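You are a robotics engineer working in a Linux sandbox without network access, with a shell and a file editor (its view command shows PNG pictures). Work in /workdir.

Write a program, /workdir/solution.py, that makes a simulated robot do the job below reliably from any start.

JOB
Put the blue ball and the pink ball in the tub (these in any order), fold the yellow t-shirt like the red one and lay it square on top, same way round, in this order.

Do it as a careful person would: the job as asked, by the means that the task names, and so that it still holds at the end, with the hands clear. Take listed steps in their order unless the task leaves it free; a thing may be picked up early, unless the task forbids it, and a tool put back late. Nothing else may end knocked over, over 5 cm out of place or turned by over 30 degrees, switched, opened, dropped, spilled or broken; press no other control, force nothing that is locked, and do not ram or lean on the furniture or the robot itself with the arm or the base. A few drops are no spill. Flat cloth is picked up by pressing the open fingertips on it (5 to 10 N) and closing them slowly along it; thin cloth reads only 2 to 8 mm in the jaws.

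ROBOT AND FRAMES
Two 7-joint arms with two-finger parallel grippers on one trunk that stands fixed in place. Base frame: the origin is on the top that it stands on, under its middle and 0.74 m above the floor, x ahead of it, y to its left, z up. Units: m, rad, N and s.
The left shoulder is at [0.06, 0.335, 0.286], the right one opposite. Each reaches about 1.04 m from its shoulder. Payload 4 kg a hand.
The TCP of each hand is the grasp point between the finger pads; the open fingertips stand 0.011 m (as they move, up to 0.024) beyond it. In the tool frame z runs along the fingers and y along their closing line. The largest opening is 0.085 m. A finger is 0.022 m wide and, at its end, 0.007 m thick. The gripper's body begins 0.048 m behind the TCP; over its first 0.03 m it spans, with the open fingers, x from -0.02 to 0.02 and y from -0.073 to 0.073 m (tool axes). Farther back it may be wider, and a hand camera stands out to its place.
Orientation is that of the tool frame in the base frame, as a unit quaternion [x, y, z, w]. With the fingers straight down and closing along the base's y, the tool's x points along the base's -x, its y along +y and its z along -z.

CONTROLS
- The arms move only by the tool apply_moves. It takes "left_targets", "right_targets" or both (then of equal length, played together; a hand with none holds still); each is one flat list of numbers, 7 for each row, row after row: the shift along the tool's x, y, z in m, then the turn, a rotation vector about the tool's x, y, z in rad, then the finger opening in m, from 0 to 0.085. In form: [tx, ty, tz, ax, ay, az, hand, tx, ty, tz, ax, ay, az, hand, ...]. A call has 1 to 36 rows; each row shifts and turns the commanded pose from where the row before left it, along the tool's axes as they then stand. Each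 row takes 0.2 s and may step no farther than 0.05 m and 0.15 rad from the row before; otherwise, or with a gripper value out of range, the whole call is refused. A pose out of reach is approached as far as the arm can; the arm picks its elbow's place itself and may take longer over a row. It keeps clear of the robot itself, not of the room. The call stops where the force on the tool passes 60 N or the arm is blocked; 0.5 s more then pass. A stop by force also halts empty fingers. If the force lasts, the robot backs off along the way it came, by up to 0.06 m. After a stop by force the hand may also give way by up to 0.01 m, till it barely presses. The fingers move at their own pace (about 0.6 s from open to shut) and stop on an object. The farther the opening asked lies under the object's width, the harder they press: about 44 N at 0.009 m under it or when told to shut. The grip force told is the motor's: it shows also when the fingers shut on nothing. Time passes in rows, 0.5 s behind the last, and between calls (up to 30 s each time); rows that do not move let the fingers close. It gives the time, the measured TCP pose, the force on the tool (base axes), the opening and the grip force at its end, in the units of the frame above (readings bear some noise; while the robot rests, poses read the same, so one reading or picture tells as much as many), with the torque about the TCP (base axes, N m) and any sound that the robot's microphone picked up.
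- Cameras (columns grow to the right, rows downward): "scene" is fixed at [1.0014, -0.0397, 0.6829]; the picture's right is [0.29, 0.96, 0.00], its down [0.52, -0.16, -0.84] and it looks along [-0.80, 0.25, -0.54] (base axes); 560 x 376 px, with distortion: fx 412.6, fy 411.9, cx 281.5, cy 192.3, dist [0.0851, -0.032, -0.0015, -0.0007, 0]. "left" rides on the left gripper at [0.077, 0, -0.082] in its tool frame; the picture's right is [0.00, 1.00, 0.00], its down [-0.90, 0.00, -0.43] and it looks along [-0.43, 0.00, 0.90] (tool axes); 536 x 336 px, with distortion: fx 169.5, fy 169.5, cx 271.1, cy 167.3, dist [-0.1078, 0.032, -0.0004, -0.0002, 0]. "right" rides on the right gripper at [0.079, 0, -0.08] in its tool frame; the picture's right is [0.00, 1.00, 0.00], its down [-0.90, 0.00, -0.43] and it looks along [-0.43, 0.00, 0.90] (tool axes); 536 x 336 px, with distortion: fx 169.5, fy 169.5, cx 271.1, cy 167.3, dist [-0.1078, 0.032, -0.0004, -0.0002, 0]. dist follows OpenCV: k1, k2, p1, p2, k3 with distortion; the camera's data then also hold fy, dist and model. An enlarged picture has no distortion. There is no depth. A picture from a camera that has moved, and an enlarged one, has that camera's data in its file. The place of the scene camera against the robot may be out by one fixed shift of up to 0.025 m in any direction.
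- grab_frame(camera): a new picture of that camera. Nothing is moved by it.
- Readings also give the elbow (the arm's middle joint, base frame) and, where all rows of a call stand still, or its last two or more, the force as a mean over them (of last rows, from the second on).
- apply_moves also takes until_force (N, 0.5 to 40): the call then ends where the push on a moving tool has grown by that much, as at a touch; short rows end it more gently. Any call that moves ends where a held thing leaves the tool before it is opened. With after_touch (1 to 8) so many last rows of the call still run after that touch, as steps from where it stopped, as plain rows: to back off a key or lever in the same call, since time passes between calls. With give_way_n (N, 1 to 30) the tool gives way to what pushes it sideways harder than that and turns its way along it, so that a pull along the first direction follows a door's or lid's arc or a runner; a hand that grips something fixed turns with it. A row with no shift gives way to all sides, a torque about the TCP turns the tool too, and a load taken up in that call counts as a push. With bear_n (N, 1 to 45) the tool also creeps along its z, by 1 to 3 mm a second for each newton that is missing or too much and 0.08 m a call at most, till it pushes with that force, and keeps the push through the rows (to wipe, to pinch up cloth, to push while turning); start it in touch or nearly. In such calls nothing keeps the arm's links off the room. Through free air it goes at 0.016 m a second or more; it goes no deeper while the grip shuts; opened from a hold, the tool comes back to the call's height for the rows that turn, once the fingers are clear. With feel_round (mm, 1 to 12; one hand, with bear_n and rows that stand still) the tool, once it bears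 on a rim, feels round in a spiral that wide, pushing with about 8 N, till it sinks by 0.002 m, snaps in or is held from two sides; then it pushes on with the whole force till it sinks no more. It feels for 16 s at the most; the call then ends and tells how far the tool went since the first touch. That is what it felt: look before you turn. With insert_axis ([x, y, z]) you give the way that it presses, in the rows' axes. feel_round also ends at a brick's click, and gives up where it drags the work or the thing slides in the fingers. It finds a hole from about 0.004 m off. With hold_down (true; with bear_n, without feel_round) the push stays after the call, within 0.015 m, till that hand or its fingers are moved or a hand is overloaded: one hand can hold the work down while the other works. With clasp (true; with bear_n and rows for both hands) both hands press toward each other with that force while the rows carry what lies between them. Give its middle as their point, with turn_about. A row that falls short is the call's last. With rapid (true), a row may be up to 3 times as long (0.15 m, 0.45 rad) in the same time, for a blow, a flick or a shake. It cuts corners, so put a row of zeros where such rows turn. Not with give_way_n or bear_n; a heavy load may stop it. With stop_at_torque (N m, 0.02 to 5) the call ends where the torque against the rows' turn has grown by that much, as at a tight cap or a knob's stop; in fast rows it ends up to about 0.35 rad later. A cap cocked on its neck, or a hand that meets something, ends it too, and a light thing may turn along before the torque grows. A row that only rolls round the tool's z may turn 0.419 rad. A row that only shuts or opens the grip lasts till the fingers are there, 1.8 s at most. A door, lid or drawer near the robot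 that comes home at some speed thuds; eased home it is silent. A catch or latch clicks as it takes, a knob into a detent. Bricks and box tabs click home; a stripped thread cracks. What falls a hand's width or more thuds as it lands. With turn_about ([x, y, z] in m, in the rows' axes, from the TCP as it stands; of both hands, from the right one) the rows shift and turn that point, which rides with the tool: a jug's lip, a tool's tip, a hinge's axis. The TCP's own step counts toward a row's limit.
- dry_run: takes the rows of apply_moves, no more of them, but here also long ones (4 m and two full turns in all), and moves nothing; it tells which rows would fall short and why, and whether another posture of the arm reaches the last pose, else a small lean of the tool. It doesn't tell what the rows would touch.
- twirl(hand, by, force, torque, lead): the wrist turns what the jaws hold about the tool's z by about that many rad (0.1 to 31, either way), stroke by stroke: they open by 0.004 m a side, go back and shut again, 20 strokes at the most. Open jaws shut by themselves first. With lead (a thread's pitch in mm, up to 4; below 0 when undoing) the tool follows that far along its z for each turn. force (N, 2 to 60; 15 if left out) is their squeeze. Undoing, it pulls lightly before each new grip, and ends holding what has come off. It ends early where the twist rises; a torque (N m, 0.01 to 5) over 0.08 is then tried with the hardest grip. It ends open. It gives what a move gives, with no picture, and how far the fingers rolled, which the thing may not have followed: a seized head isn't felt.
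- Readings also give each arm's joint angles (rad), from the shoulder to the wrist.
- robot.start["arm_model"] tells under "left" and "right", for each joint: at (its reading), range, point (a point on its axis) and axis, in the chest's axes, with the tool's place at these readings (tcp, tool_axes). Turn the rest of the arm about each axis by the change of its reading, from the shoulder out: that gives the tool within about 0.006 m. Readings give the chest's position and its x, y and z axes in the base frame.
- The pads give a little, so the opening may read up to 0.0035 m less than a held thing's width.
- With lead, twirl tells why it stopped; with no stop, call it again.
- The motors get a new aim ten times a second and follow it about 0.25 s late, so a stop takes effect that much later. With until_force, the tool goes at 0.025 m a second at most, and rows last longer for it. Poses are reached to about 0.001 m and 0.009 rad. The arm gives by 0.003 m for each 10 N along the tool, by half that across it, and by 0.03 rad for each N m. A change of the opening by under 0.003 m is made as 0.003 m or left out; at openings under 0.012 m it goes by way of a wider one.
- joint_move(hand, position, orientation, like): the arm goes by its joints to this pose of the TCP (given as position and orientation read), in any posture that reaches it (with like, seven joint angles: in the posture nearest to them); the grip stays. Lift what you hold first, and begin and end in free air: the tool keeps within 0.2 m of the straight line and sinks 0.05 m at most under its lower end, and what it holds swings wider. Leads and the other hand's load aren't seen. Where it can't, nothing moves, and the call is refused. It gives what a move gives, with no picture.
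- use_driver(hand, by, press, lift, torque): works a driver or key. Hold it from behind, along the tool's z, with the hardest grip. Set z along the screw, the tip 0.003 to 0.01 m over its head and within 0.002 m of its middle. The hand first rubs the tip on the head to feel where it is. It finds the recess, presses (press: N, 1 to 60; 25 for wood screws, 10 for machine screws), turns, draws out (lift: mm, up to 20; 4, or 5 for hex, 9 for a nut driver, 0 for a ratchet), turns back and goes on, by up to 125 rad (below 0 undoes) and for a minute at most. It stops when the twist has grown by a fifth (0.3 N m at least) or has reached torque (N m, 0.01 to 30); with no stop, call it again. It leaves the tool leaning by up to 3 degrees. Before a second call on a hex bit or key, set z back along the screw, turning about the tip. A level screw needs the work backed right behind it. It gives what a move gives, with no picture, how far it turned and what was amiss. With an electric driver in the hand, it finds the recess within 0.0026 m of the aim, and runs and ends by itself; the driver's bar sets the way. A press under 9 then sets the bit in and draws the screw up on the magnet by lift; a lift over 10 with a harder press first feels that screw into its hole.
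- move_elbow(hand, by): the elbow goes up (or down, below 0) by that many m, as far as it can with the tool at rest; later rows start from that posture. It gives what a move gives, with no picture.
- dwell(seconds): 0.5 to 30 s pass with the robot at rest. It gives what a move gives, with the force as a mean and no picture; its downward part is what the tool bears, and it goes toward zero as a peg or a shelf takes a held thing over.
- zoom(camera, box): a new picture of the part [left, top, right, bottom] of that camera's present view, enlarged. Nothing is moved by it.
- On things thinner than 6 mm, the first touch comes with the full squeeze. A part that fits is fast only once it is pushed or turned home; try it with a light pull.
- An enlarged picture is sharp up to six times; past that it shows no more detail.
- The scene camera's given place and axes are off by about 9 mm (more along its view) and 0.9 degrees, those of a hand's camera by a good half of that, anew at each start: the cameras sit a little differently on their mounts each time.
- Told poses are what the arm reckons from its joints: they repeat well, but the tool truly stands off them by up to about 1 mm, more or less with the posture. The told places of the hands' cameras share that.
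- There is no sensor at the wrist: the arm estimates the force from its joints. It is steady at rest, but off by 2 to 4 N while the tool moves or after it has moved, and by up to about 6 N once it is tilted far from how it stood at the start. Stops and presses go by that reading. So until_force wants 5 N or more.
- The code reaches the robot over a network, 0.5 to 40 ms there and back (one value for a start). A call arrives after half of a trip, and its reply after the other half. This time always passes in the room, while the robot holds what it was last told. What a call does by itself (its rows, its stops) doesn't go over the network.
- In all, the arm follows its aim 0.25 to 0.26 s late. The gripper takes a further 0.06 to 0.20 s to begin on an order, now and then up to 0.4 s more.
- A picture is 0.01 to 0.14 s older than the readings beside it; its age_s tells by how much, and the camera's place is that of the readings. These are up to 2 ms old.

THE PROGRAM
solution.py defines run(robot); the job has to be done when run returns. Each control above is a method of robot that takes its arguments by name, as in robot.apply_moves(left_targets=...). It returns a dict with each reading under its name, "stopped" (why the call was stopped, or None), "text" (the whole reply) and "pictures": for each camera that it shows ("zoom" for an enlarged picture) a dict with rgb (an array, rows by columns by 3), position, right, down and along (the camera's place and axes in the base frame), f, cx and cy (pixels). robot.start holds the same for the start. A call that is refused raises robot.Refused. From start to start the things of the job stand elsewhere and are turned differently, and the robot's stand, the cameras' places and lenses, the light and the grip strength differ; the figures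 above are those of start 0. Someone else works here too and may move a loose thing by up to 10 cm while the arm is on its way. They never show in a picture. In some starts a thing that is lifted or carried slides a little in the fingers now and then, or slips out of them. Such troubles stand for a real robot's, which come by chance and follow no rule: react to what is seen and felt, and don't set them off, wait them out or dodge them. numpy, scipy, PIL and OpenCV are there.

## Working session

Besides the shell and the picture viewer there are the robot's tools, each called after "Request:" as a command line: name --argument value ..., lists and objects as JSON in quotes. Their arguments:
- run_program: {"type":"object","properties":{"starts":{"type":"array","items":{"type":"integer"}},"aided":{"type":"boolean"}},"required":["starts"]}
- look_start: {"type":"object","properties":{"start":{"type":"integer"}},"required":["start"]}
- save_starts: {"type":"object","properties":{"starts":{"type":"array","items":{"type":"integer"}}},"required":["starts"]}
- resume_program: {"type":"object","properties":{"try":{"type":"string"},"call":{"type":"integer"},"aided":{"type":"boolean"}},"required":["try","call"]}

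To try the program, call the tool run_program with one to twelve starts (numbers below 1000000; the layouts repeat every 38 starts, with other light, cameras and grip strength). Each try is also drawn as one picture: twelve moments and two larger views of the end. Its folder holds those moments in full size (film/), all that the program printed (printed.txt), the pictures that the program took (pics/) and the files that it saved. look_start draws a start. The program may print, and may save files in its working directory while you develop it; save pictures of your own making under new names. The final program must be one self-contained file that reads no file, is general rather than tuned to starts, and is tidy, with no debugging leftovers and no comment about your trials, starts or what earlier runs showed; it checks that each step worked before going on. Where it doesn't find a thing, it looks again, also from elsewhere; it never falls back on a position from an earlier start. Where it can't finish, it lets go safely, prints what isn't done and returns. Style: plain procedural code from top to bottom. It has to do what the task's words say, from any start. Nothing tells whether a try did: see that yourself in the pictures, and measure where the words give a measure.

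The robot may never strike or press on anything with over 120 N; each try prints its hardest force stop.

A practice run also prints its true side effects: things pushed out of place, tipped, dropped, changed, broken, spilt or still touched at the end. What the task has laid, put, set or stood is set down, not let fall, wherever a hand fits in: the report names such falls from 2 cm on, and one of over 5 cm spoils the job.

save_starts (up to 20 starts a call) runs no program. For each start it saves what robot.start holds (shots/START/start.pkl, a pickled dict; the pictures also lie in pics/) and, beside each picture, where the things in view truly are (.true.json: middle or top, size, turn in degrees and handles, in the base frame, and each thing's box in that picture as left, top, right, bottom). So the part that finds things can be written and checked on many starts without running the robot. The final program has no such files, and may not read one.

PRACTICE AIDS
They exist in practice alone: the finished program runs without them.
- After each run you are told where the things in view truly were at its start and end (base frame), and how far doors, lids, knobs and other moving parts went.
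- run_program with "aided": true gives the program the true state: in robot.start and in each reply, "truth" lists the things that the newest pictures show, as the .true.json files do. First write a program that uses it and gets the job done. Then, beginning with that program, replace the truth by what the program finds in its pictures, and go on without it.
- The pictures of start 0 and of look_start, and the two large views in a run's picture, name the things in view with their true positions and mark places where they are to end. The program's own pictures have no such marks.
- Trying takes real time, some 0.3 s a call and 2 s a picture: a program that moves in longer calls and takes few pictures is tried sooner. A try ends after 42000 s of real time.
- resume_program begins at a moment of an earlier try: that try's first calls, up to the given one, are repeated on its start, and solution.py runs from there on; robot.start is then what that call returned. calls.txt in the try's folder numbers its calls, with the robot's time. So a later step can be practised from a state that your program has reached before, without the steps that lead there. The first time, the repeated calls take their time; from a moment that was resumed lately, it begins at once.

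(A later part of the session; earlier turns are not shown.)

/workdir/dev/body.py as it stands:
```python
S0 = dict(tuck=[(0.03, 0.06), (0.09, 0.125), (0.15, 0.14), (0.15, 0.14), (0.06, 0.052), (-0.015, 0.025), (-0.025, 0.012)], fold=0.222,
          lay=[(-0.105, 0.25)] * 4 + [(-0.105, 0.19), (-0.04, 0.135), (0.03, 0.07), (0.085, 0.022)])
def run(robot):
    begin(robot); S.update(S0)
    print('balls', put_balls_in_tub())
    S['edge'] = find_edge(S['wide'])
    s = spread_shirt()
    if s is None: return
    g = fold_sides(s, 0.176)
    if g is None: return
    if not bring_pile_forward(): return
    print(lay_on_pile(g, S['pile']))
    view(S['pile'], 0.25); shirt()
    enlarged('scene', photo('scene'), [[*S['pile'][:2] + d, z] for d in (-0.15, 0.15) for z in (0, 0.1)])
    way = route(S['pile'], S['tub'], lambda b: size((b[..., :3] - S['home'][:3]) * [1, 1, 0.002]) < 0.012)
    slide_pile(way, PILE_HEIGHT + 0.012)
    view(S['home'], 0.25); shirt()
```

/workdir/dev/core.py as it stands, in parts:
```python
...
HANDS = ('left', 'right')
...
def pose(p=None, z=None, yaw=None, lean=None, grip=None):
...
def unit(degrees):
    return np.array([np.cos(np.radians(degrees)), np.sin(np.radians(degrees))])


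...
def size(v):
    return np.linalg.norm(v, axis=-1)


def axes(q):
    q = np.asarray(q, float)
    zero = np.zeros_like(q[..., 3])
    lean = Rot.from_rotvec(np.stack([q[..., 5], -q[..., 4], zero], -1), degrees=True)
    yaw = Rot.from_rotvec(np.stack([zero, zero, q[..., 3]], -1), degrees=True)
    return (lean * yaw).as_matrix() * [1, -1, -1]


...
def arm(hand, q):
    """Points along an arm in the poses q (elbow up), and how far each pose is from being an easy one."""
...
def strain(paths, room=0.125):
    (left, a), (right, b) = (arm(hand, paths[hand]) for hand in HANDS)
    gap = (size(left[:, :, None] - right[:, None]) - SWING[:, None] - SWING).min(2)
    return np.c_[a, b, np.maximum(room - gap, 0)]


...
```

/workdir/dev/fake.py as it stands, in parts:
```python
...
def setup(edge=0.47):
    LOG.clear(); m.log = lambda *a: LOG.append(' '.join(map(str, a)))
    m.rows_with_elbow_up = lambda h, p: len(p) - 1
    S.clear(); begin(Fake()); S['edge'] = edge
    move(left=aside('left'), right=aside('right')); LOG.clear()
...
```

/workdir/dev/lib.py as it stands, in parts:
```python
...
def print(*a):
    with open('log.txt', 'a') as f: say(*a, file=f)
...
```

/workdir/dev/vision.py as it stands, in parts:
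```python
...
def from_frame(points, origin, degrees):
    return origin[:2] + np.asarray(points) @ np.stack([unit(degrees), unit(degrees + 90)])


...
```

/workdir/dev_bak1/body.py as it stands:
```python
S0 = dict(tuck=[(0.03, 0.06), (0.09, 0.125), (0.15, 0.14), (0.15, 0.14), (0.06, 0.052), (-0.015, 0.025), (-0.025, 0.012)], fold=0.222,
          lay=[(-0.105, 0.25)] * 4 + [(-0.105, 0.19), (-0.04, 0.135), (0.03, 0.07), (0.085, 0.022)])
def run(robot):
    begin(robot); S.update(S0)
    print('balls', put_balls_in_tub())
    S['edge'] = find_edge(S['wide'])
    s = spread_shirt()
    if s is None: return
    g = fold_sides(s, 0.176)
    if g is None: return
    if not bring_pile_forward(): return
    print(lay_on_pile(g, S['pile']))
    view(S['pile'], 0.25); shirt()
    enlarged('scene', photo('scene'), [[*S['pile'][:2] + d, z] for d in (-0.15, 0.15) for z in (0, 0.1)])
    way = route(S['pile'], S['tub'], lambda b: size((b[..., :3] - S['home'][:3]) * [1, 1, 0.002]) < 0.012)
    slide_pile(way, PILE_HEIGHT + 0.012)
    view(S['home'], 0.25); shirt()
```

View /workdir/view/a.png

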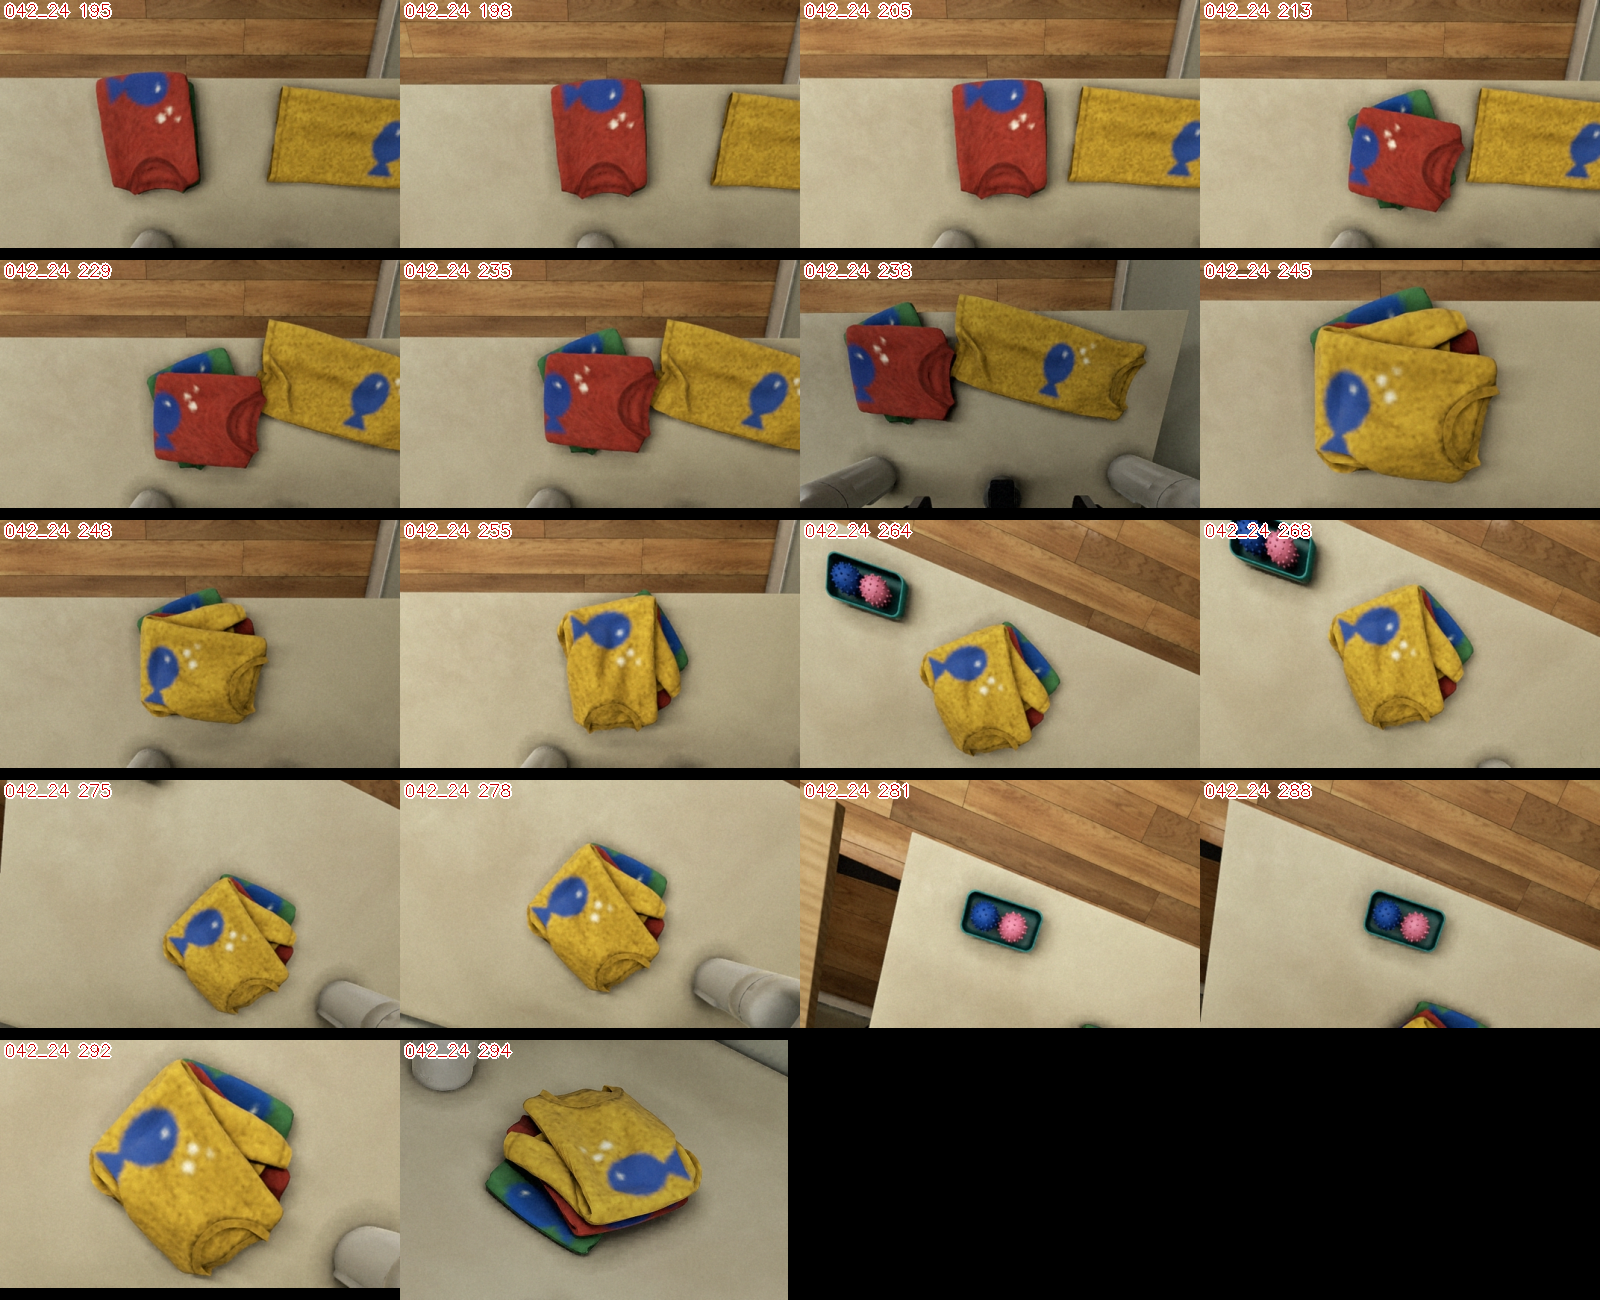

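```bash
cd /workdir/dev; cat > /tmp/q.py <<'E'
import sys,time; sys.path.insert(0,'/workdir/dev')
from fake import *
def bend(hand,q):
    P=arm(hand,q)[0]; f=P[:,12]-P[:,8]; return np.degrees(np.arccos((f*axes(q)[:,:,2]).sum(1)/size(f)))
setup()
for yend in (0.21,0.15,0.11):
  res=[]
  for lx in range(-20,21,5):
   for ly in range(-10,26,5):
    for la in (0.5,1.0):
     sc=[]
     for x in (0.265,0.295):
        turns=np.linspace(90,10,9); c=np.c_[np.full(9,x),np.interp(turns,[50,90],[yend,0.21])]
        P={}
        for hand,side in zip(HANDS,(1,-1)):
            P[hand]=np.array([pose(from_frame([side*0.124,-side*0.06],cc,t),0.007,t,-26*unit(t*la) if hand=='left' else (lx,ly),0) for cc,t in zip(c,turns)])
        st=strain(P); st[:,[8,18,7,17]]=0
        over=min(np.array([lx,ly])@unit(t) for t in turns)
        sc.append((st.max(),np.unravel_index(st.argmax(),st.shape)[1],bend('right',P['right']).min(),bend('left',P['left']).min(),over))
     sc=np.array(sc); res.append((round(sc[:,0].max(),3),int(sc[sc[:,0].argmax(),1]),round(sc[:,2].min()),round(sc[:,3].min()),round(sc[0,4]),lx,ly,la))
  print(yend)
  for r in sorted([r for r in res if r[4]>=-5],key=lambda r:r[0]*2000-min(r[2],35))[:6]: print('  ',[float(v) for v in r])
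E
OMP_NUM_THREADS=1 python /tmp/q.py; grep -n "def slide_pile" -A22 ../dev_bak2/steps.py | head -50; grep -E 'SLIDE|^RED|^PILE' ../runs/034_start25/log.txt
```

```text
0.21
   [0.002, 15.0, 20.0, 44.0, 20.0, 20.0, 20.0, 0.5]
   [0.002, 15.0, 20.0, 31.0, 20.0, 20.0, 20.0, 1.0]
   [0.0, 0.0, 15.0, 31.0, -2.0, -5.0, 15.0, 1.0]
   [0.0, 0.0, 14.0, 44.0, 18.0, 15.0, 20.0, 0.5]
   [0.0, 0.0, 14.0, 31.0, 18.0, 15.0, 20.0, 1.0]
   [0.0, 0.0, 13.0, 44.0, 19.0, 15.0, 25.0, 0.5]
0.15
   [0.0, 0.0, 31.0, 44.0, 0.0, 20.0, 0.0, 0.5]
   [0.0, 0.0, 31.0, 31.0, 0.0, 20.0, 0.0, 1.0]
   [0.0, 0.0, 24.0, 44.0, 5.0, 20.0, 5.0, 0.5]
   [0.0, 0.0, 24.0, 31.0, 5.0, 20.0, 5.0, 1.0]
   [0.0, 0.0, 22.0, 44.0, 5.0, 15.0, 5.0, 0.5]
   [0.0, 0.0, 22.0, 31.0, 5.0, 15.0, 5.0, 1.0]
0.11
   [0.0, 0.0, 37.0, 44.0, -5.0, 20.0, -5.0, 0.5]
   [0.0, 0.0, 37.0, 31.0, -5.0, 20.0, -5.0, 1.0]
   [0.001, 24.0, 35.0, 31.0, -5.0, 15.0, -5.0, 1.0]
   [0.002, 24.0, 35.0, 44.0, -5.0, 15.0, -5.0, 0.5]
   [0.0, 0.0, 30.0, 44.0, 0.0, 20.0, 0.0, 0.5]
   [0.0, 0.0, 30.0, 31.0, 0.0, 20.0, 0.0, 1.0]
168:def slide_pile(way, z):
169-    """Press the open fingertips on the pile and take it along its route."""
170-    way, options = way[np.unique(np.linspace(0, len(way) - 1, 26).round().astype(int))], []
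171-    for turn in (0, 20, 40, 60):
172-        places, yaws = [from_frame(0.05 * unit(turn), box, box[2]) for box in way], way[:, 2] + turn
173-        options += [np.c_[places, z + 0 * yaws, yaws, (tilt * unit(yaws)).T, OPEN + 0 * yaws] for tilt in range(-20, 21, 5)]
174-    q = min(options, key=lambda q: (arm('left', q)[1].max() * 400) ** 2 + (size(q[0, 4:6]) / 20) ** 2)
175-    log('SLIDE', np.round(way[[0, -1]], 3).tolist(), round(q[0, 3] - way[0, 2]), np.round(q[0, 4:6]), arm('left', q)[1].max().round(3)) #DEV
176-    if move(left=[raised('left'), backed(q[0], 0.09, OPEN), backed(q[0], 0.03), q[0]], step=[0.045, 0.045, 0.03, 0.015]):
177-        move(left=list(q), step=0.02, rows=[6] + [1] * (len(q) - 1), bear_n=12)
178-    move(left=backed(S['left'], 0.08), step=0.03)
179-
180-
181-def turn_pile(pile, to):
182-    """Turn the pile on the spot, with a fingertip against each of two opposite corners."""
183-    face, out, off = (0, 0.123, 0.062) if to > pile[2] else (90, 0.106, -0.075)
184-    ways, count = {}, int(abs(to - pile[2]) / 10) + 2
185-    for hand, side in zip(HANDS, (0, 180)):
186-        normals = np.r_[pile[2], np.linspace(pile[2], to, count), to] + face + side
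187-        places = [from_frame([out + clear, off], pile, normal) for normal, clear in zip(normals, [0.028] + [0] * count + [0.028])]
188-        yaws = normals + nearest(normals.mean(), outward(hand, np.mean(places, 0)), 180) - normals.mean()
189-        ways[hand] = [raised(hand), pose(places[0], 0.14, yaws[0], grip=0), *(pose(p, 0.008, yaw) for p, yaw in zip(places, yaws)), pose(z=0.14)]
190-    return move(**ways, step=[0.045, 0.045, 0.035] + [0.015] * (count + 1) + [0.045])
PILE [ 0.131  0.547 12.265  0.206  0.175]
SLIDE [[0.131, 0.547, 12.265], [0.291, 0.257, -32.735]] 40 [-6. -8.] 0.0
PILE [  0.288   0.267 -32.005   0.208   0.178]
PILE [ 0.3    0.261 90.     0.204  0.174]
RED [0.301, 0.256, 0.031] 180.0
RED [0.296, 0.317, 0.031] -175.0
```

```bash
cd /workdir/dev; ls -la; wc -l *.py; cat mk.sh; cat /tmp/body.py
```

```text
total 204
drwxr-xr-x  2 agent agent  4096 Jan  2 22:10 .
drwxr-xr-x 10 agent agent  4096 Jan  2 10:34 ..
-rw-r--r--  1 agent agent 50129 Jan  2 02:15 T.pkl
-rw-r--r--  1 agent agent   862 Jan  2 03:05 body.py
-rw-r--r--  1 agent agent 13270 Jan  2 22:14 cloth.py
-rw-r--r--  1 agent agent 17572 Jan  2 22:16 core.py
-rw-r--r--  1 agent agent  3059 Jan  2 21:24 devlib.py
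-rw-r--r--  1 agent agent   591 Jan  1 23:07 edges.py
-rw-r--r--  1 agent agent  1751 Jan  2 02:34 fake.py
-rw-r--r--  1 agent agent  1469 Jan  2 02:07 ikm.py
-rw-r--r--  1 agent agent  1046 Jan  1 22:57 kin.py
-rw-r--r--  1 agent agent   581 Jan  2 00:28 last.py
-rw-r--r--  1 agent agent  8342 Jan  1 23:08 lib.py
-rwxr-xr-x  1 agent agent   104 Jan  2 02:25 mk.sh
-rw-r--r--  1 agent agent   701 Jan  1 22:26 montage.py
-rw-r--r--  1 agent agent  1845 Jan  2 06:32 pack.py
-rw-r--r--  1 agent agent  1103 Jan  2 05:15 rep.py
-rw-r--r--  1 agent agent   826 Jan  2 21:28 seq.py
-rw-r--r--  1 agent agent   599 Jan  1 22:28 show.py
-rw-r--r--  1 agent agent   932 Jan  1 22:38 showm.py
-rw-r--r--  1 agent agent  1243 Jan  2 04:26 states.py
-rw-r--r--  1 agent agent 13109 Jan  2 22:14 steps.py
-rw-r--r--  1 agent agent  1571 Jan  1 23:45 top.py
-rw-r--r--  1 agent agent   443 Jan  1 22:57 tri.py
-rw-r--r--  1 agent agent  7705 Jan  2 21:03 vision.py
-rw-r--r--  1 agent agent   668 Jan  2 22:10 zs.py
   17 body.py
  251 cloth.py
  357 core.py
   60 devlib.py
   14 edges.py
   33 fake.py
   28 ikm.py
   23 kin.py
    8 last.py
  181 lib.py
   12 montage.py
   23 pack.py
   13 rep.py
   10 seq.py
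    9 show.py
   15 showm.py
   18 states.py
  274 steps.py
   25 top.py
   11 tri.py
  150 vision.py
   10 zs.py
 1542 total
#!/bin/bash
cd /workdir/dev; cat core.py vision.py steps.py cloth.py devlib.py - > /workdir/solution.py
def side(c):
    enlarged('scene', photo('scene'), [[c[0] + d, c[1] + e, z] for d in (-0.12, 0.12) for e in (-0.15, 0.15) for z in (0, 0.1)])
def stage(name, ok=None):
    log('STAGE', name, ok, round(S['reply']['time'])); print(name, ok, round(S['reply']['time']), end='; ')
    return ok
def run(robot):
    begin(robot); S['tries'] = 14
    stage('balls', put_balls_in_tub())
    S['edge'] = find_edge(S['wide']); stage('edge', S['edge'])
    shirt = spread_shirt()
    if not stage('spread', shirt is not None): return
    g = fold_sides(shirt, 0.172)
    if not stage('strip', is_strip(g)): return
    if not stage('room', make_room(g)): return
    stage('bring', bring_pile())
    g = gauge(see_shirt())
    if not stage('strip', is_strip(g)): return
    stage('page', fold_onto_pile(g, S['pile']))
    view(S['pile'], 0.24); report()
    stage('back', put_pile_back())
    view(S['pile'], 0.24); report(); side(S['pile'])
```

```bash
cd /workdir/dev; cat core.py
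```

```text
from itertools import product

import cv2
import numpy as np
from scipy.ndimage import gaussian_filter1d
from scipy.optimize import least_squares, minimize
from scipy.spatial.transform import Rotation as Rot

HANDS = ('left', 'right')
SHOULDER = {'left': np.array([0.06, 0.335, 0.286]), 'right': np.array([0.06, -0.335, 0.286])}
UPPER_ARM, FOREARM, HAND, FINGERTIP = 0.421, 0.314, 0.334, 0.024
POLE = np.array([[0, 0, 0.03], [0.03, 0, 0.1]] + [[-0.23 * (z - 0.1), 0, z] for z in np.arange(0.16, 0.9, 0.06)])
OPEN = 0.085
COLUMN = 0.046
BALL_HEIGHT, TUB_HEIGHT, PILE_HEIGHT, PACKET_HEIGHT = 0.048, 0.03, 0.042, 0.06
DRIFT = 0.14
SWING = np.interp(np.arange(18), [3, 8, 12], [0, 0.07, 0])
UP = np.array([0.0, 0.0, 1.0])
S = {}


# ---------------------------------------------------------------- poses
# A pose is [x, y, z of the shut fingertips, yaw of the camera's side, lean along x, lean along y, opening].
# Angles are in degrees. A lean that is left out is chosen; any other value that is left out is kept.

def pose(p=None, z=None, yaw=None, lean=None, grip=None):
    q = np.full(7, np.nan)
    if p is not None:
        q[:len(p)] = p
    for part, value in ((2, z), (3, yaw), (slice(4, 6), lean), (6, grip)):
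        if value is not None:
            q[part] = value
    return q


def unit(degrees):
    return np.array([np.cos(np.radians(degrees)), np.sin(np.radians(degrees))])


def heading(v):
    return np.degrees(np.arctan2(v[1], v[0]))


def nearest(angle, to, period=360):
    return to + (angle - to + period / 2) % period - period / 2


def size(v):
    return np.linalg.norm(v, axis=-1)


def axes(q):
    q = np.asarray(q, float)
    zero = np.zeros_like(q[..., 3])
    lean = Rot.from_rotvec(np.stack([q[..., 5], -q[..., 4], zero], -1), degrees=True)
    yaw = Rot.from_rotvec(np.stack([zero, zero, q[..., 3]], -1), degrees=True)
    return (lean * yaw).as_matrix() * [1, -1, -1]


def measured(hand, yaw_near):
    turn = Rot.from_quat(S['reply'][hand + '_orientation']).as_matrix()
    along = turn[:, 2]
    flat = max(size(along[:2]), 1e-9)
    lean = along[:2] / flat * np.degrees(np.arctan2(flat, -along[2]))
    upright = Rot.from_rotvec([-lean[1], lean[0], 0], degrees=True).apply(turn[:, 0])
    tip = S['reply'][hand + '_position'] + FINGERTIP * along
    return np.array([*tip, nearest(heading(upright), yaw_near), *lean])


def outward(hand, p):
    return heading(np.array(p[:2]) - SHOULDER[hand][:2])


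def raised(hand, z=0.12):
    return pose(z=max(S[hand][2], z))


def aside(hand):
    return pose(SHOULDER[hand] * [1, 1.3, 1] + [0.3, 0, 0], yaw=0, lean=(0, 0), grip=0.04)


def begin(robot):
    robot.start.setdefault('arm_model', pickle.load(open('/workdir/shots/25/start.pkl', 'rb'))['arm_model']) #DEV
    S['robot'], S['reply'], S['model'] = robot, robot.start, robot.start['arm_model']
    for hand in HANDS:
        roll = np.degrees(robot.start[hand + '_joint angles'][6]) * (1 if hand == 'right' else -1)
        width = robot.start[hand + '_grip_width']
        S[hand] = np.r_[measured(hand, outward(hand, robot.start[hand + '_position']) + roll), OPEN if width > 0.08 else 0 if width < 0.03 else width]


# ---------------------------------------------------------------- arms

def arm(hand, q):
    """Points along an arm in the poses q (elbow up), and how far each pose is from being an easy one."""
    turn, top, tip = axes(q), SHOULDER[hand], q[:, :3]
    along = turn[:, :, 2]
    wrist = tip - HAND * along
    reach = size(wrist - top)[:, None]
    line = (wrist - top) / reach
    lift = UP - line * line[:, 2:]
    part = np.minimum((UPPER_ARM ** 2 - FOREARM ** 2 + reach ** 2) / (2 * reach), UPPER_ARM)
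    elbow = top + part * line + np.sqrt(UPPER_ARM ** 2 - part ** 2) * lift / (size(lift)[:, None] + 1e-9)
    forearm = np.einsum('nji,nj->ni', turn, wrist - elbow)
    bend = np.arctan2(size(forearm[:, :2]), forearm[:, 2])
    roll = nearest(heading(forearm.T), q[:, 3] - heading((wrist - top).T))
    camera = tip + turn @ [0.07, 0, -0.105]
    points = [top - z * UP + 0 * tip for z in (0.24, 0.16, 0.08)] + [top + (elbow - top) * k / 5 for k in range(5)]
    points += [elbow + (wrist - elbow) * k / 4 for k in range(4)] + [wrist + along * 0.06 * k for k in range(5)] + [camera]
    points = np.stack(points, 1)
    own = size(points[:, 13:, None] - points[:, None, :5]).min((1, 2))
    pole = size(points[:, 8:, None] - POLE).min((1, 2))
    strain = np.stack([0.275 - reach[:, 0], reach[:, 0] - 0.70, (bend - 1.92) * 0.3, 0.13 - size((wrist - top)[:, :2]),
                       0.105 - own, 0.085 - pole, 0.045 - points[:, 12:, 2].min(1), (abs(roll) - 150) * 0.002, (0.3 - bend) * 0.1,
                       0.4 * (((top - elbow)[:, :2] * unit(heading(line.T)).T).sum(1) - 0.17)], 1)
    return points, np.maximum(strain, 0)


def strain(paths, room=0.125):
    (left, a), (right, b) = (arm(hand, paths[hand]) for hand in HANDS)
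    gap = (size(left[:, :, None] - right[:, None]) - SWING[:, None] - SWING).min(2)
    return np.c_[a, b, np.maximum(room - gap, 0)]


def choose_leans(paths, room):
    """Fill in the free leans: smooth, small, within reach, and clear of the other arm and the pole."""
    leans = np.concatenate([paths[hand][:, 4:6] for hand in HANDS], 1)
    free = np.repeat(np.stack([paths[hand][:, 7] > 0 for hand in HANDS], 1), 2, 1)

    def trouble(values):
        paths['left'][:, 4:6], paths['right'][:, 4:6] = values[:, :2], values[:, 2:]
        return ((strain(paths, room) * 400) ** 2).sum(1)

    def cost(x):
        leans[free] = x
        base = trouble(leans)
        slope = np.stack([(trouble(leans + nudge) - base) / 0.01 for nudge in np.eye(4) * 0.01], 1) + 2 * leans / 40 ** 2
        change = np.diff(leans, axis=0) / 5
        slope[1:] += 2 * change / 5
        slope[:-1] -= 2 * change / 5
        return base.sum() + (change ** 2).sum() + ((leans / 40) ** 2).sum(), slope[free]

    inward = np.concatenate([-unit(heading((paths[hand][:, :2] - SHOULDER[hand][:2]).T)).T for hand in HANDS], 1)
    results = []
    for guess in (leans.copy(), 25 * inward, 0 * inward) if free.any() else ():
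        results.append(minimize(cost, guess[free], jac=True, method='L-BFGS-B', bounds=[(-55, 55)] * free.sum(), options={'maxiter': 60}))
        leans[free] = min(results, key=lambda result: result.fun).x
        if trouble(leans).max() < 15:
            break


def stretched(marks, counts):
    """Rows that go from mark to mark in so many even steps each."""
    at = np.r_[0, np.cumsum(counts)]
    return np.stack([np.interp(np.arange(at[-1] + 1), at, column) for column in np.transpose(marks)], 1)


def plan(ways, step, rows):
    """Rows of poses for both hands through their waypoints. An eighth column tells where the lean is free."""
    count, marks = len(next(iter(ways.values()))), {}
    for hand in HANDS:
        marks[hand] = [np.r_[S[hand], 0]]
        for q in ways.get(hand, [S[hand]] * count):
            marks[hand].append(np.r_[np.where(np.isnan(q), marks[hand][-1][:7], q), np.isnan(q[4])])
    changes = np.diff(list(marks.values()), axis=1)
    needed = np.maximum(size(changes[..., :3]) / step, size(changes[..., 3:6]) / 12).max(0)
    return {hand: stretched(marks[hand], np.maximum(np.ceil(needed - 1e-6), rows)) for hand in HANDS}


def rows_of(path):
    turn = axes(path)
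    tcp = path[:, :3] - FINGERTIP * turn[:, :, 2]
    shift = np.einsum('nji,nj->ni', turn[:-1], np.diff(tcp, axis=0))
    twist = Rot.from_matrix(np.einsum('nji,njk->nik', turn[:-1], turn[1:])).as_rotvec()
    return np.c_[shift, twist, np.clip(path[1:, 6], 0, OPEN)]


def tool_from_joints(hand, angles):
    """The tool's place and axes, its Jacobian and the elbow at these joint angles."""
    model = S['model'][hand]
    turn, shift, points, lines = np.eye(3), SHOULDER[hand][2] * UP, [], []
    for point, line, change in zip(np.array(model['point']), np.array(model['axis']), angles - model['at']):
        points.append(turn @ point + shift)
        lines.append(turn @ line)
        turn = turn @ cv2.Rodrigues(line * change)[0]
        shift = points[-1] - turn @ point
    tcp = turn @ model['tcp'] + shift
    return tcp, turn @ np.transpose(model['tool_axes']), np.c_[np.cross(lines, tcp - points), lines].T, points[3]


def follow(hand, angles, path, used=1):
    """The joint angles and the elbow along a path, as the arm moves the joints that it uses no more than it must."""
    postures, elbows = [], []
    for tip, wanted in zip(path[:, :3], axes(path)):
        for part in (0.4, 0.7, 1.0):
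            tcp, turn, slope, elbow = tool_from_joints(hand, angles)
            miss, slope = np.r_[tip - FINGERTIP * wanted[:, 2] - tcp, Rot.from_matrix(wanted @ turn.T).as_rotvec()], slope * used
            angles = angles + part * slope.T @ np.linalg.solve(slope @ slope.T + 1e-4 * np.eye(6), miss)
        postures.append(angles)
        elbows.append(tool_from_joints(hand, angles)[3])
    return np.array(postures), np.array(elbows)


def elbow_drift(hand, path):
    """How far the elbow will swing aside along a path. A shoulder that winds up counts as a swing too."""
    postures, elbows = follow(hand, np.array(S['reply'][hand + '_joint angles'], float), path)
    return np.maximum(size(elbows - arm(hand, path)[0][:, 8]), 0.1 * abs(postures[:, 2]))


def set_elbow(hand):
    """Bring the elbow back up. A free hand in free air also unwinds its shoulder."""
    q, side = S[hand], 1 if hand == 'right' else -1
    if q[2] > 0.095 and not holds_cloth(hand):
        guess = np.array([side * np.radians(outward(hand, q)), 0.3, 0, 1.5, 0, 1.3, side * np.radians(q[3] - outward(hand, q))])
        like = follow(hand, guess, np.tile(q, (4, 1)), np.arange(7) != 2)[0][-1]
        try:
            S['reply'] = S['robot'].joint_move(hand=hand, position=(q[:3] - FINGERTIP * axes(q)[:, 2]).tolist(),
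                                               orientation=Rot.from_matrix(axes(q)).as_quat().tolist(), like=like.tolist())
            log('   JOINT', hand, np.round(like, 2).tolist(), S['reply'][hand + '_joint angles'], S['reply']['stopped']) #DEV
            return
        except S['robot'].Refused as refusal:
            log('   JOINT REFUSED', refusal, np.round(like, 2).tolist()) #DEV
            pass
    S['reply'] = S['robot'].move_elbow(hand=hand, by=0.1)


def rows_with_elbow_up(hand, path):
    """Set the elbow right if it has swung aside; gives the number of rows for which it will stay so."""
    drift = elbow_drift(hand, path)
    if drift.max() > DRIFT and drift[0] > 0.06:
        before = S['reply'] #DEV
        set_elbow(hand)
        log('   ELBOW', hand, round(drift[0], 2), round(drift.max(), 2), '->', np.round(elbow_drift(hand, path)[[0, -1]], 2), round(S['reply']['time'] - before['time'], 1), 's', np.round(before[hand + '_joint angles'][:3], 1)) #DEV
        drift = elbow_drift(hand, path)
    too_far = drift > max(DRIFT, drift[0] + 0.03)
    return min(max(too_far.argmax() - 1, 3) if too_far.any() else 36, len(path) - 1)


def play(paths, hands, options):
    """Play the rows of the hands that move. Gives the rows that are left where the arms fell short."""
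    steps = np.array([rows_of(paths[hand]) for hand in hands])
    counts = np.maximum(np.ceil(np.maximum(size(steps[..., :3]) / 0.048, size(steps[..., 3:6]) / 0.14).max(0)), 1)
    paths = {hand: stretched(path, counts) for hand, path in paths.items()}
    while len(paths['left']) > 1:
        count = min(rows_with_elbow_up(hand, paths[hand][:37]) for hand in hands)
        part = {hand: paths[hand][:count + 1, :7] for hand in hands}
        S['reply'] = S['robot'].apply_moves(**{hand + '_targets': rows_of(path).ravel().tolist() for hand, path in part.items()}, **options)
        note(part) #DEV
        misses = {hand: part[hand][:, :6] - measured(hand, part[hand][-1, 3]) for hand in hands}
        arrived = not S['reply']['stopped'] and all(size(miss[-1, :3]) < 0.015 and size(miss[-1, 3:]) < 6 for miss in misses.values())
        reached = {hand: count if arrived else (size(miss[:, :3]) + size(miss[:, 3:]) / 500).argmin() for hand, miss in misses.items()}
        for hand in hands:
            S[hand] = part[hand][reached[hand]].copy()
            if options or not arrived:
                S[hand][:6] = measured(hand, S[hand][3])
        if not arrived:
            log('   SHORT') #DEV
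            return {hand: np.r_[[np.r_[S[hand], 0]], path[min(reached.values()):]] for hand, path in paths.items()}
        paths = {hand: path[count:] for hand, path in paths.items()}
    return None


def move(left=None, right=None, step=0.045, rows=1, **options):
    """Take the hands through their waypoints, with more room between the arms if they block each other. Tells whether they got there."""
    ways = {hand: way if isinstance(way, list) else [way] for hand, way in zip(HANDS, (left, right)) if way is not None}
    paths = plan(ways, np.array(step), np.array(rows))
    for room in (0.125, 0.165):
        choose_leans(paths, room)
        paths = play(paths, list(ways), options)
        if paths is None or options or 'other arm' not in (S['reply']['stopped'] or 'other arm'):
            break
        for hand in HANDS:
            set_elbow(hand)
    return paths is None


# ---------------------------------------------------------------- cameras

def project(picture, points):
    d = np.asarray(points, float) - picture['position']
    depth = d @ picture['along']
    x, y = (d @ picture[axis] / np.maximum(depth, 1e-3) for axis in ('right', 'down'))
    if picture.get('dist') is not None:
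        k1, k2, p1, p2 = picture['dist'][:4]
        r2 = np.minimum(x * x + y * y, 25)
        s = 1 + k1 * r2 + k2 * r2 * r2
        x, y = x * s + 2 * p1 * x * y + p2 * (r2 + 2 * x * x), y * s + p1 * (r2 + 2 * y * y) + 2 * p2 * x * y
    u = np.where(depth > 1e-3, picture['f'] * x + picture['cx'], -1e4)
    return np.stack([u, picture.get('fy', picture['f']) * y + picture['cy']], -1)


def rays(picture, pixels):
    matrix = np.array([[picture['f'], 0, picture['cx']], [0, picture.get('fy', picture['f']), picture['cy']], [0, 0, 1.0]])
    lens = np.array(picture['dist'] if picture.get('dist') is not None else [0] * 5, float)
    flat = cv2.undistortPointsIter(np.array(pixels, float).reshape(-1, 1, 2), matrix, lens, None, None, (3, 40, 1e-6))[:, 0]
    d = flat @ [picture['right'], picture['down']] + picture['along']
    return d / size(d)[:, None]


def on_plane(picture, pixels, z):
    d = rays(picture, pixels)
    return picture['position'] + d * ((z - picture['position'][2]) / d[:, 2:])


def viewpoint(place, target, yaw):
    """The pose that puts the hand's camera at a place, looking at a target."""
    way = np.subtract(target, place) / size(np.subtract(target, place))
    lean = least_squares(lambda l: axes([0, 0, 0, yaw, *l]) @ [-0.43, 0, 0.903] - way, [0.0, 0.0]).x
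    return pose(place - axes([0, 0, 0, yaw, *lean]) @ [0.078, 0, -0.081 - FINGERTIP], yaw=yaw, lean=lean)


def photo(camera):
    S['seen'] = S['robot'].grab_frame(camera=camera) #DEV
    return S['seen']['pictures'][camera] #DEV
    return S['robot'].grab_frame(camera=camera)['pictures'][camera]


def enlarged(camera, picture, points):
    pixels = project(picture, points)
    box = np.r_[np.maximum(pixels.min(0), 0), np.minimum(pixels.max(0), picture['rgb'].shape[1::-1])]
    return S['robot'].zoom(camera=camera, box=[int(v) for v in box])['pictures']['zoom']


# ---------------------------------------------------------------- pinching cloth

def pinch_poses(spots):
    """Poses for pinches, given as hand: (place, wished yaw). The tool leans only about its closing line, so both fingertips touch."""
    swing, tilt = (grid.ravel() for grid in np.meshgrid(np.arange(-90, 91, 15.0), np.arange(-30, 46, 5.0)))
    options = {hand: np.array([np.r_[S[hand] if holds_cloth(hand) else aside(hand), 0]]) for hand in HANDS}
    for hand, (place, yaw) in spots.items():
        q = np.c_[np.tile(place[:2], (len(tilt), 1)), 0.011 * abs(np.sin(np.radians(tilt))), yaw + swing, (tilt * unit(yaw + swing)).T,
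                  0 * tilt, (tilt / 30) ** 2 + (swing / 35) ** 2]
        options[hand] = q[(((arm(hand, q)[1] * 400) ** 2).sum(1) + q[:, 7]).argsort()[:60]]
    picks = np.meshgrid(*(range(len(options[hand])) for hand in HANDS))
    pairs = {hand: options[hand][pick.ravel()] for hand, pick in zip(HANDS, picks)}
    cost = ((strain(pairs) * 400) ** 2).sum(1) + pairs['left'][:, 7] + pairs['right'][:, 7]
    return {hand: pairs[hand][cost.argmin(), :7] for hand in spots}, cost.min()


def holds_cloth(hand):
    return S[hand][6] == 0 and S['reply'][hand + '_grip_width'] > 0.0012


def pinch(spots, width=0.04, press=0.0005):
    """Press the open fingertips on the cloth and shut them, once more and harder if they come up empty."""
    poses = pinch_poses(spots)[0]
    for depth in (press, press + 0.0015):
        ways = {hand: [raised(hand)] + [aside(hand)] * 5 for hand in HANDS if not holds_cloth(hand)}
        for hand, q in poses.items():
            here = dict(p=q[:2], yaw=q[3], lean=q[4:6])
            ways[hand] = [raised(hand, 0.03 if size(S[hand][:2] - q[:2]) < 0.02 else 0.11), pose(q[:2], 0.1, q[3], grip=width),
                          pose(z=q[2] + 0.03, **here), pose(z=q[2] - depth, **here), pose(z=q[2] + 0.001 - depth, grip=0, **here), pose(**here)]
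        if not move(**ways, rows=[1, 1, 2, 2, 1, 1]):
            return False
        poses = {hand: q for hand, q in poses.items() if not holds_cloth(hand)}
        if not poses:
            return True
    return False
```

```bash
cd /workdir/dev; cat vision.py
```

```text
# ---------------------------------------------------------------- finding things
# A patch is the list of the map's points that a thing covers. A box is [x, y, heading, length, width].

CELL = 0.002
MAP = np.array([-0.3, -1.0]) + CELL * np.stack(np.mgrid[:560, :1000], -1)


def colours(picture):
    """Which pixels show which colour, judged against the colour of the table."""
    rgb = cv2.GaussianBlur(picture['rgb'].astype(np.float32), (0, 0), 0.7) + 2
    bright = rgb.max(2)
    pale = rgb[(rgb.min(2) > 0.62 * bright) & (bright > 0.55 * np.percentile(bright, 95))]
    r, g, b = np.moveaxis(rgb / (np.median(pale, 0) if len(pale) > 100 else bright.mean()), 2, 0)
    lit = np.maximum(np.maximum(r, g), b) > 0.17
    return {'yellow': lit & (b < 0.47 * g) & (g > 0.62 * r) & (g < 1.1 * r),
            'red': lit & (g < 0.52 * r) & (b < 1.35 * g) & (b < 0.6 * r),
            'pink': lit & (g < 0.78 * r) & (b > 1.2 * g) & (b < 1.1 * r),
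            'blue': lit & (r < 0.55 * b) & (g < 0.62 * b),
            'teal': lit & (r < 0.62 * g) & (g > 0.7 * b) & (g < 1.25 * b),
            'floor': lit & (b < 0.75 * r) & (b > 0.47 * g) & (b < 0.9 * g) & (g > 0.55 * r) & (g < 0.9 * r)}


def chart(picture, z):
    """The colours of a picture, redrawn on the map for things at the height z."""
    pixels = project(picture, np.dstack([MAP, np.full(MAP.shape[:2], z)])).astype(np.float32)
    return {name: cv2.remap(mask.astype(np.float32), pixels, None, cv2.INTER_LINEAR) > 0.5 for name, mask in colours(picture).items()}


def disc(radius):
    return cv2.getStructuringElement(cv2.MORPH_ELLIPSE, (2 * round(radius / CELL) + 1,) * 2)


def outlines(mask, bridge=0.002):
    """Outlines of the patches in a mask, in the map's cells, largest first."""
    mask = cv2.morphologyEx(mask.astype(np.uint8), cv2.MORPH_CLOSE, disc(bridge))
    mask = cv2.morphologyEx(mask, cv2.MORPH_OPEN, disc(0.002))
    return sorted(cv2.findContours(mask, cv2.RETR_EXTERNAL, cv2.CHAIN_APPROX_NONE)[0], key=cv2.contourArea, reverse=True)


def filled(outline):
    return cv2.drawContours(np.zeros(MAP.shape[:2], np.uint8), [outline], -1, 1, -1) > 0


def area(patch):
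    return len(patch) * CELL ** 2


def in_frame(points, origin, degrees):
    """Points as distances along a heading and to its left."""
    return (points - origin[:2]) @ np.stack([unit(degrees), unit(degrees + 90)], 1)


def from_frame(points, origin, degrees):
    return origin[:2] + np.asarray(points) @ np.stack([unit(degrees), unit(degrees + 90)])


def box_round(patch):
    middle, sides, turn = cv2.minAreaRect(patch.astype(np.float32))
    return np.array([*middle, turn + 90 * (sides[1] > sides[0]), max(sides) + CELL, min(sides) + CELL])


def find_shirt(picture, z=0.005):
    """The yellow shirt: its outline, its patch and the patch of its print."""
    seen = chart(picture, z)
    for outline in outlines((seen['yellow'] | seen['blue']) & (MAP[..., 0] < S['edge'] + 0.02), 0.005)[:4]:
        inside = cv2.dilate(filled(outline).astype(np.uint8), disc(0.002)) > 0
        if area(MAP[inside & seen['yellow']]) > 0.008:
            outline = outlines(inside)[0][:, 0]
            return {'outline': MAP[outline[:, 1], outline[:, 0]], 'patch': MAP[inside], 'print': MAP[inside & seen['blue']]}
    return None


def find_ball(picture, colour):
    """The middle of the roundest ball-sized patch of a colour that is not a print on a shirt."""
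    seen, balls = chart(picture, BALL_HEIGHT / 2), []
    for outline in outlines(seen[colour])[:6]:
        inside = filled(outline)
        box = box_round(MAP[inside])
        ring = (cv2.dilate(inside.astype(np.uint8), disc(0.02)) > 0) & ~inside
        cloth = (seen['red'] | seen['yellow'])[ring].mean()
        if 0.033 < box[4] < 0.065 and box[3] < 0.085 and cloth < 0.25:
            balls.append((size(box[3:] - BALL_HEIGHT) + 0.2 * cloth, MAP[inside].mean(0)))
    return min(balls, key=lambda ball: ball[0])[1] if balls else None


def find_tub(picture):
    """The box round the tub's rim. Balls in it may hide parts of the rim."""
    teal = chart(picture, TUB_HEIGHT)['teal']
    parts = sorted((teal & filled(outline) for outline in outlines(cv2.dilate(teal.astype(np.uint8), disc(0.012)))[:5]), key=np.sum)
    box = box_round(MAP[parts[-1]]) if parts else np.zeros(5)
    return box if 0.12 < box[3] < 0.16 and 0.062 < box[4] < 0.1 else None


def find_top(picture, colour, z):
    """The patch of a folded shirt that lies on top of the pile."""
    seen = chart(picture, z)
    found = outlines(seen[colour] & (MAP[..., 1] > 0.05))
    return MAP[filled(cv2.convexHull(found[0]))] if found and cv2.contourArea(found[0]) * CELL ** 2 > 0.015 else None


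def find_pile(picture):
    """The box of the pile with its height, heading away from the collar: there the corners are cut away, and at the other end lies the print."""
    for colour, z in (('red', PILE_HEIGHT), ('yellow', PACKET_HEIGHT)):
        patch = find_top(picture, colour, z)
        if patch is None:
            continue
        box = box_round(patch)
        blue = MAP[chart(picture, z)['blue']]
        blue = blue[(abs(in_frame(blue, box, box[2])) < box[3:] / 2).all(1)]
        if area(patch) > 0.8 * box[3] * box[4] and 0.15 < box[4] < box[3] < 0.27 and area(blue) > 0.001:
            return np.r_[box[:2], nearest(nearest(box[2], heading(blue.mean(0) - box[:2]), 90), 0), box[3:], z]
    return None


def find_edge(picture):
    """How far ahead the table ends."""
    floor = cv2.morphologyEx(chart(picture, 0)['floor'].astype(np.uint8), cv2.MORPH_OPEN, disc(0.014)) > 0
    floor = (floor & (MAP[..., 0] > 0.2))[:, abs(MAP[0, :, 1] - 0.15) < 0.45]
    return np.median(MAP[floor.argmax(0), 0, 0][floor.any(0)]) if floor.any(0).sum() > 100 else None


def corners(outline):
    """For each point of an outline: how unlike the corner of a cut piece it is, and the way into the cloth."""
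    outline = gaussian_filter1d(outline, 1, axis=0, mode='wrap')
    back, ahead = (np.stack([np.roll(outline, way * k, 0) - outline for k in range(2, 21)]) for way in (1, -1))
    arms = [side[-1] / size(side[-1])[:, None] for side in (back, ahead)]
    bent = sum(abs(np.einsum('kni,ni->kn', side, line[:, ::-1] * [1, -1])).mean(0) for side, line in zip((back, ahead), arms))
    angle = np.degrees(np.arccos(np.clip((arms[0] * arms[1]).sum(1), -1, 1)))
    inward = (arms[0] + arms[1]) / (size(arms[0] + arms[1])[:, None] + 1e-9)
    inside = [cv2.pointPolygonTest(outline.astype(np.float32), tuple(p), False) > 0 for p in outline + 0.012 * inward]
    return np.where(inside, bent / 0.002 + np.maximum(abs(angle - 85) - 15, 0) / 15, np.inf), inward


def find_hem(shirt, towards):
    """The two corners of the hem, left and right as seen from the collar, if the shirt has such a straight and square end that way."""
    found = []
    for way in range(towards - 25, towards + 26, 5):
        ends = shirt['outline'][[(shirt['outline'] @ unit(way + turn)).argmax() for turn in (45, -45)]]
        width, up = size(ends[0] - ends[1]), heading(ends[0] - ends[1]) + 90
        if 0.25 < width < 0.35:
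            u, v = in_frame(shirt['patch'], ends.mean(0), up).T
            inside = (u > 0) & (u < 0.08) & (abs(v) < width / 2)
            flaw = 1 + (area(u[(u < 0.08) & ~inside]) - area(u[inside])) / (0.08 * width)
            if area(shirt['print']) < 0.003 or size(in_frame(shirt['print'].mean(0), ends.mean(0), up) - [0.22, 0]) < 0.06:
                found.append((flaw + abs(width - 0.315), ends))
    flaw, ends = min(found, key=lambda hem: hem[0], default=(1, None))
    log('HEM', round(flaw, 2), None if ends is None else np.round(ends, 3).tolist()) #DEV
    return ends if flaw < 0.27 else None
```

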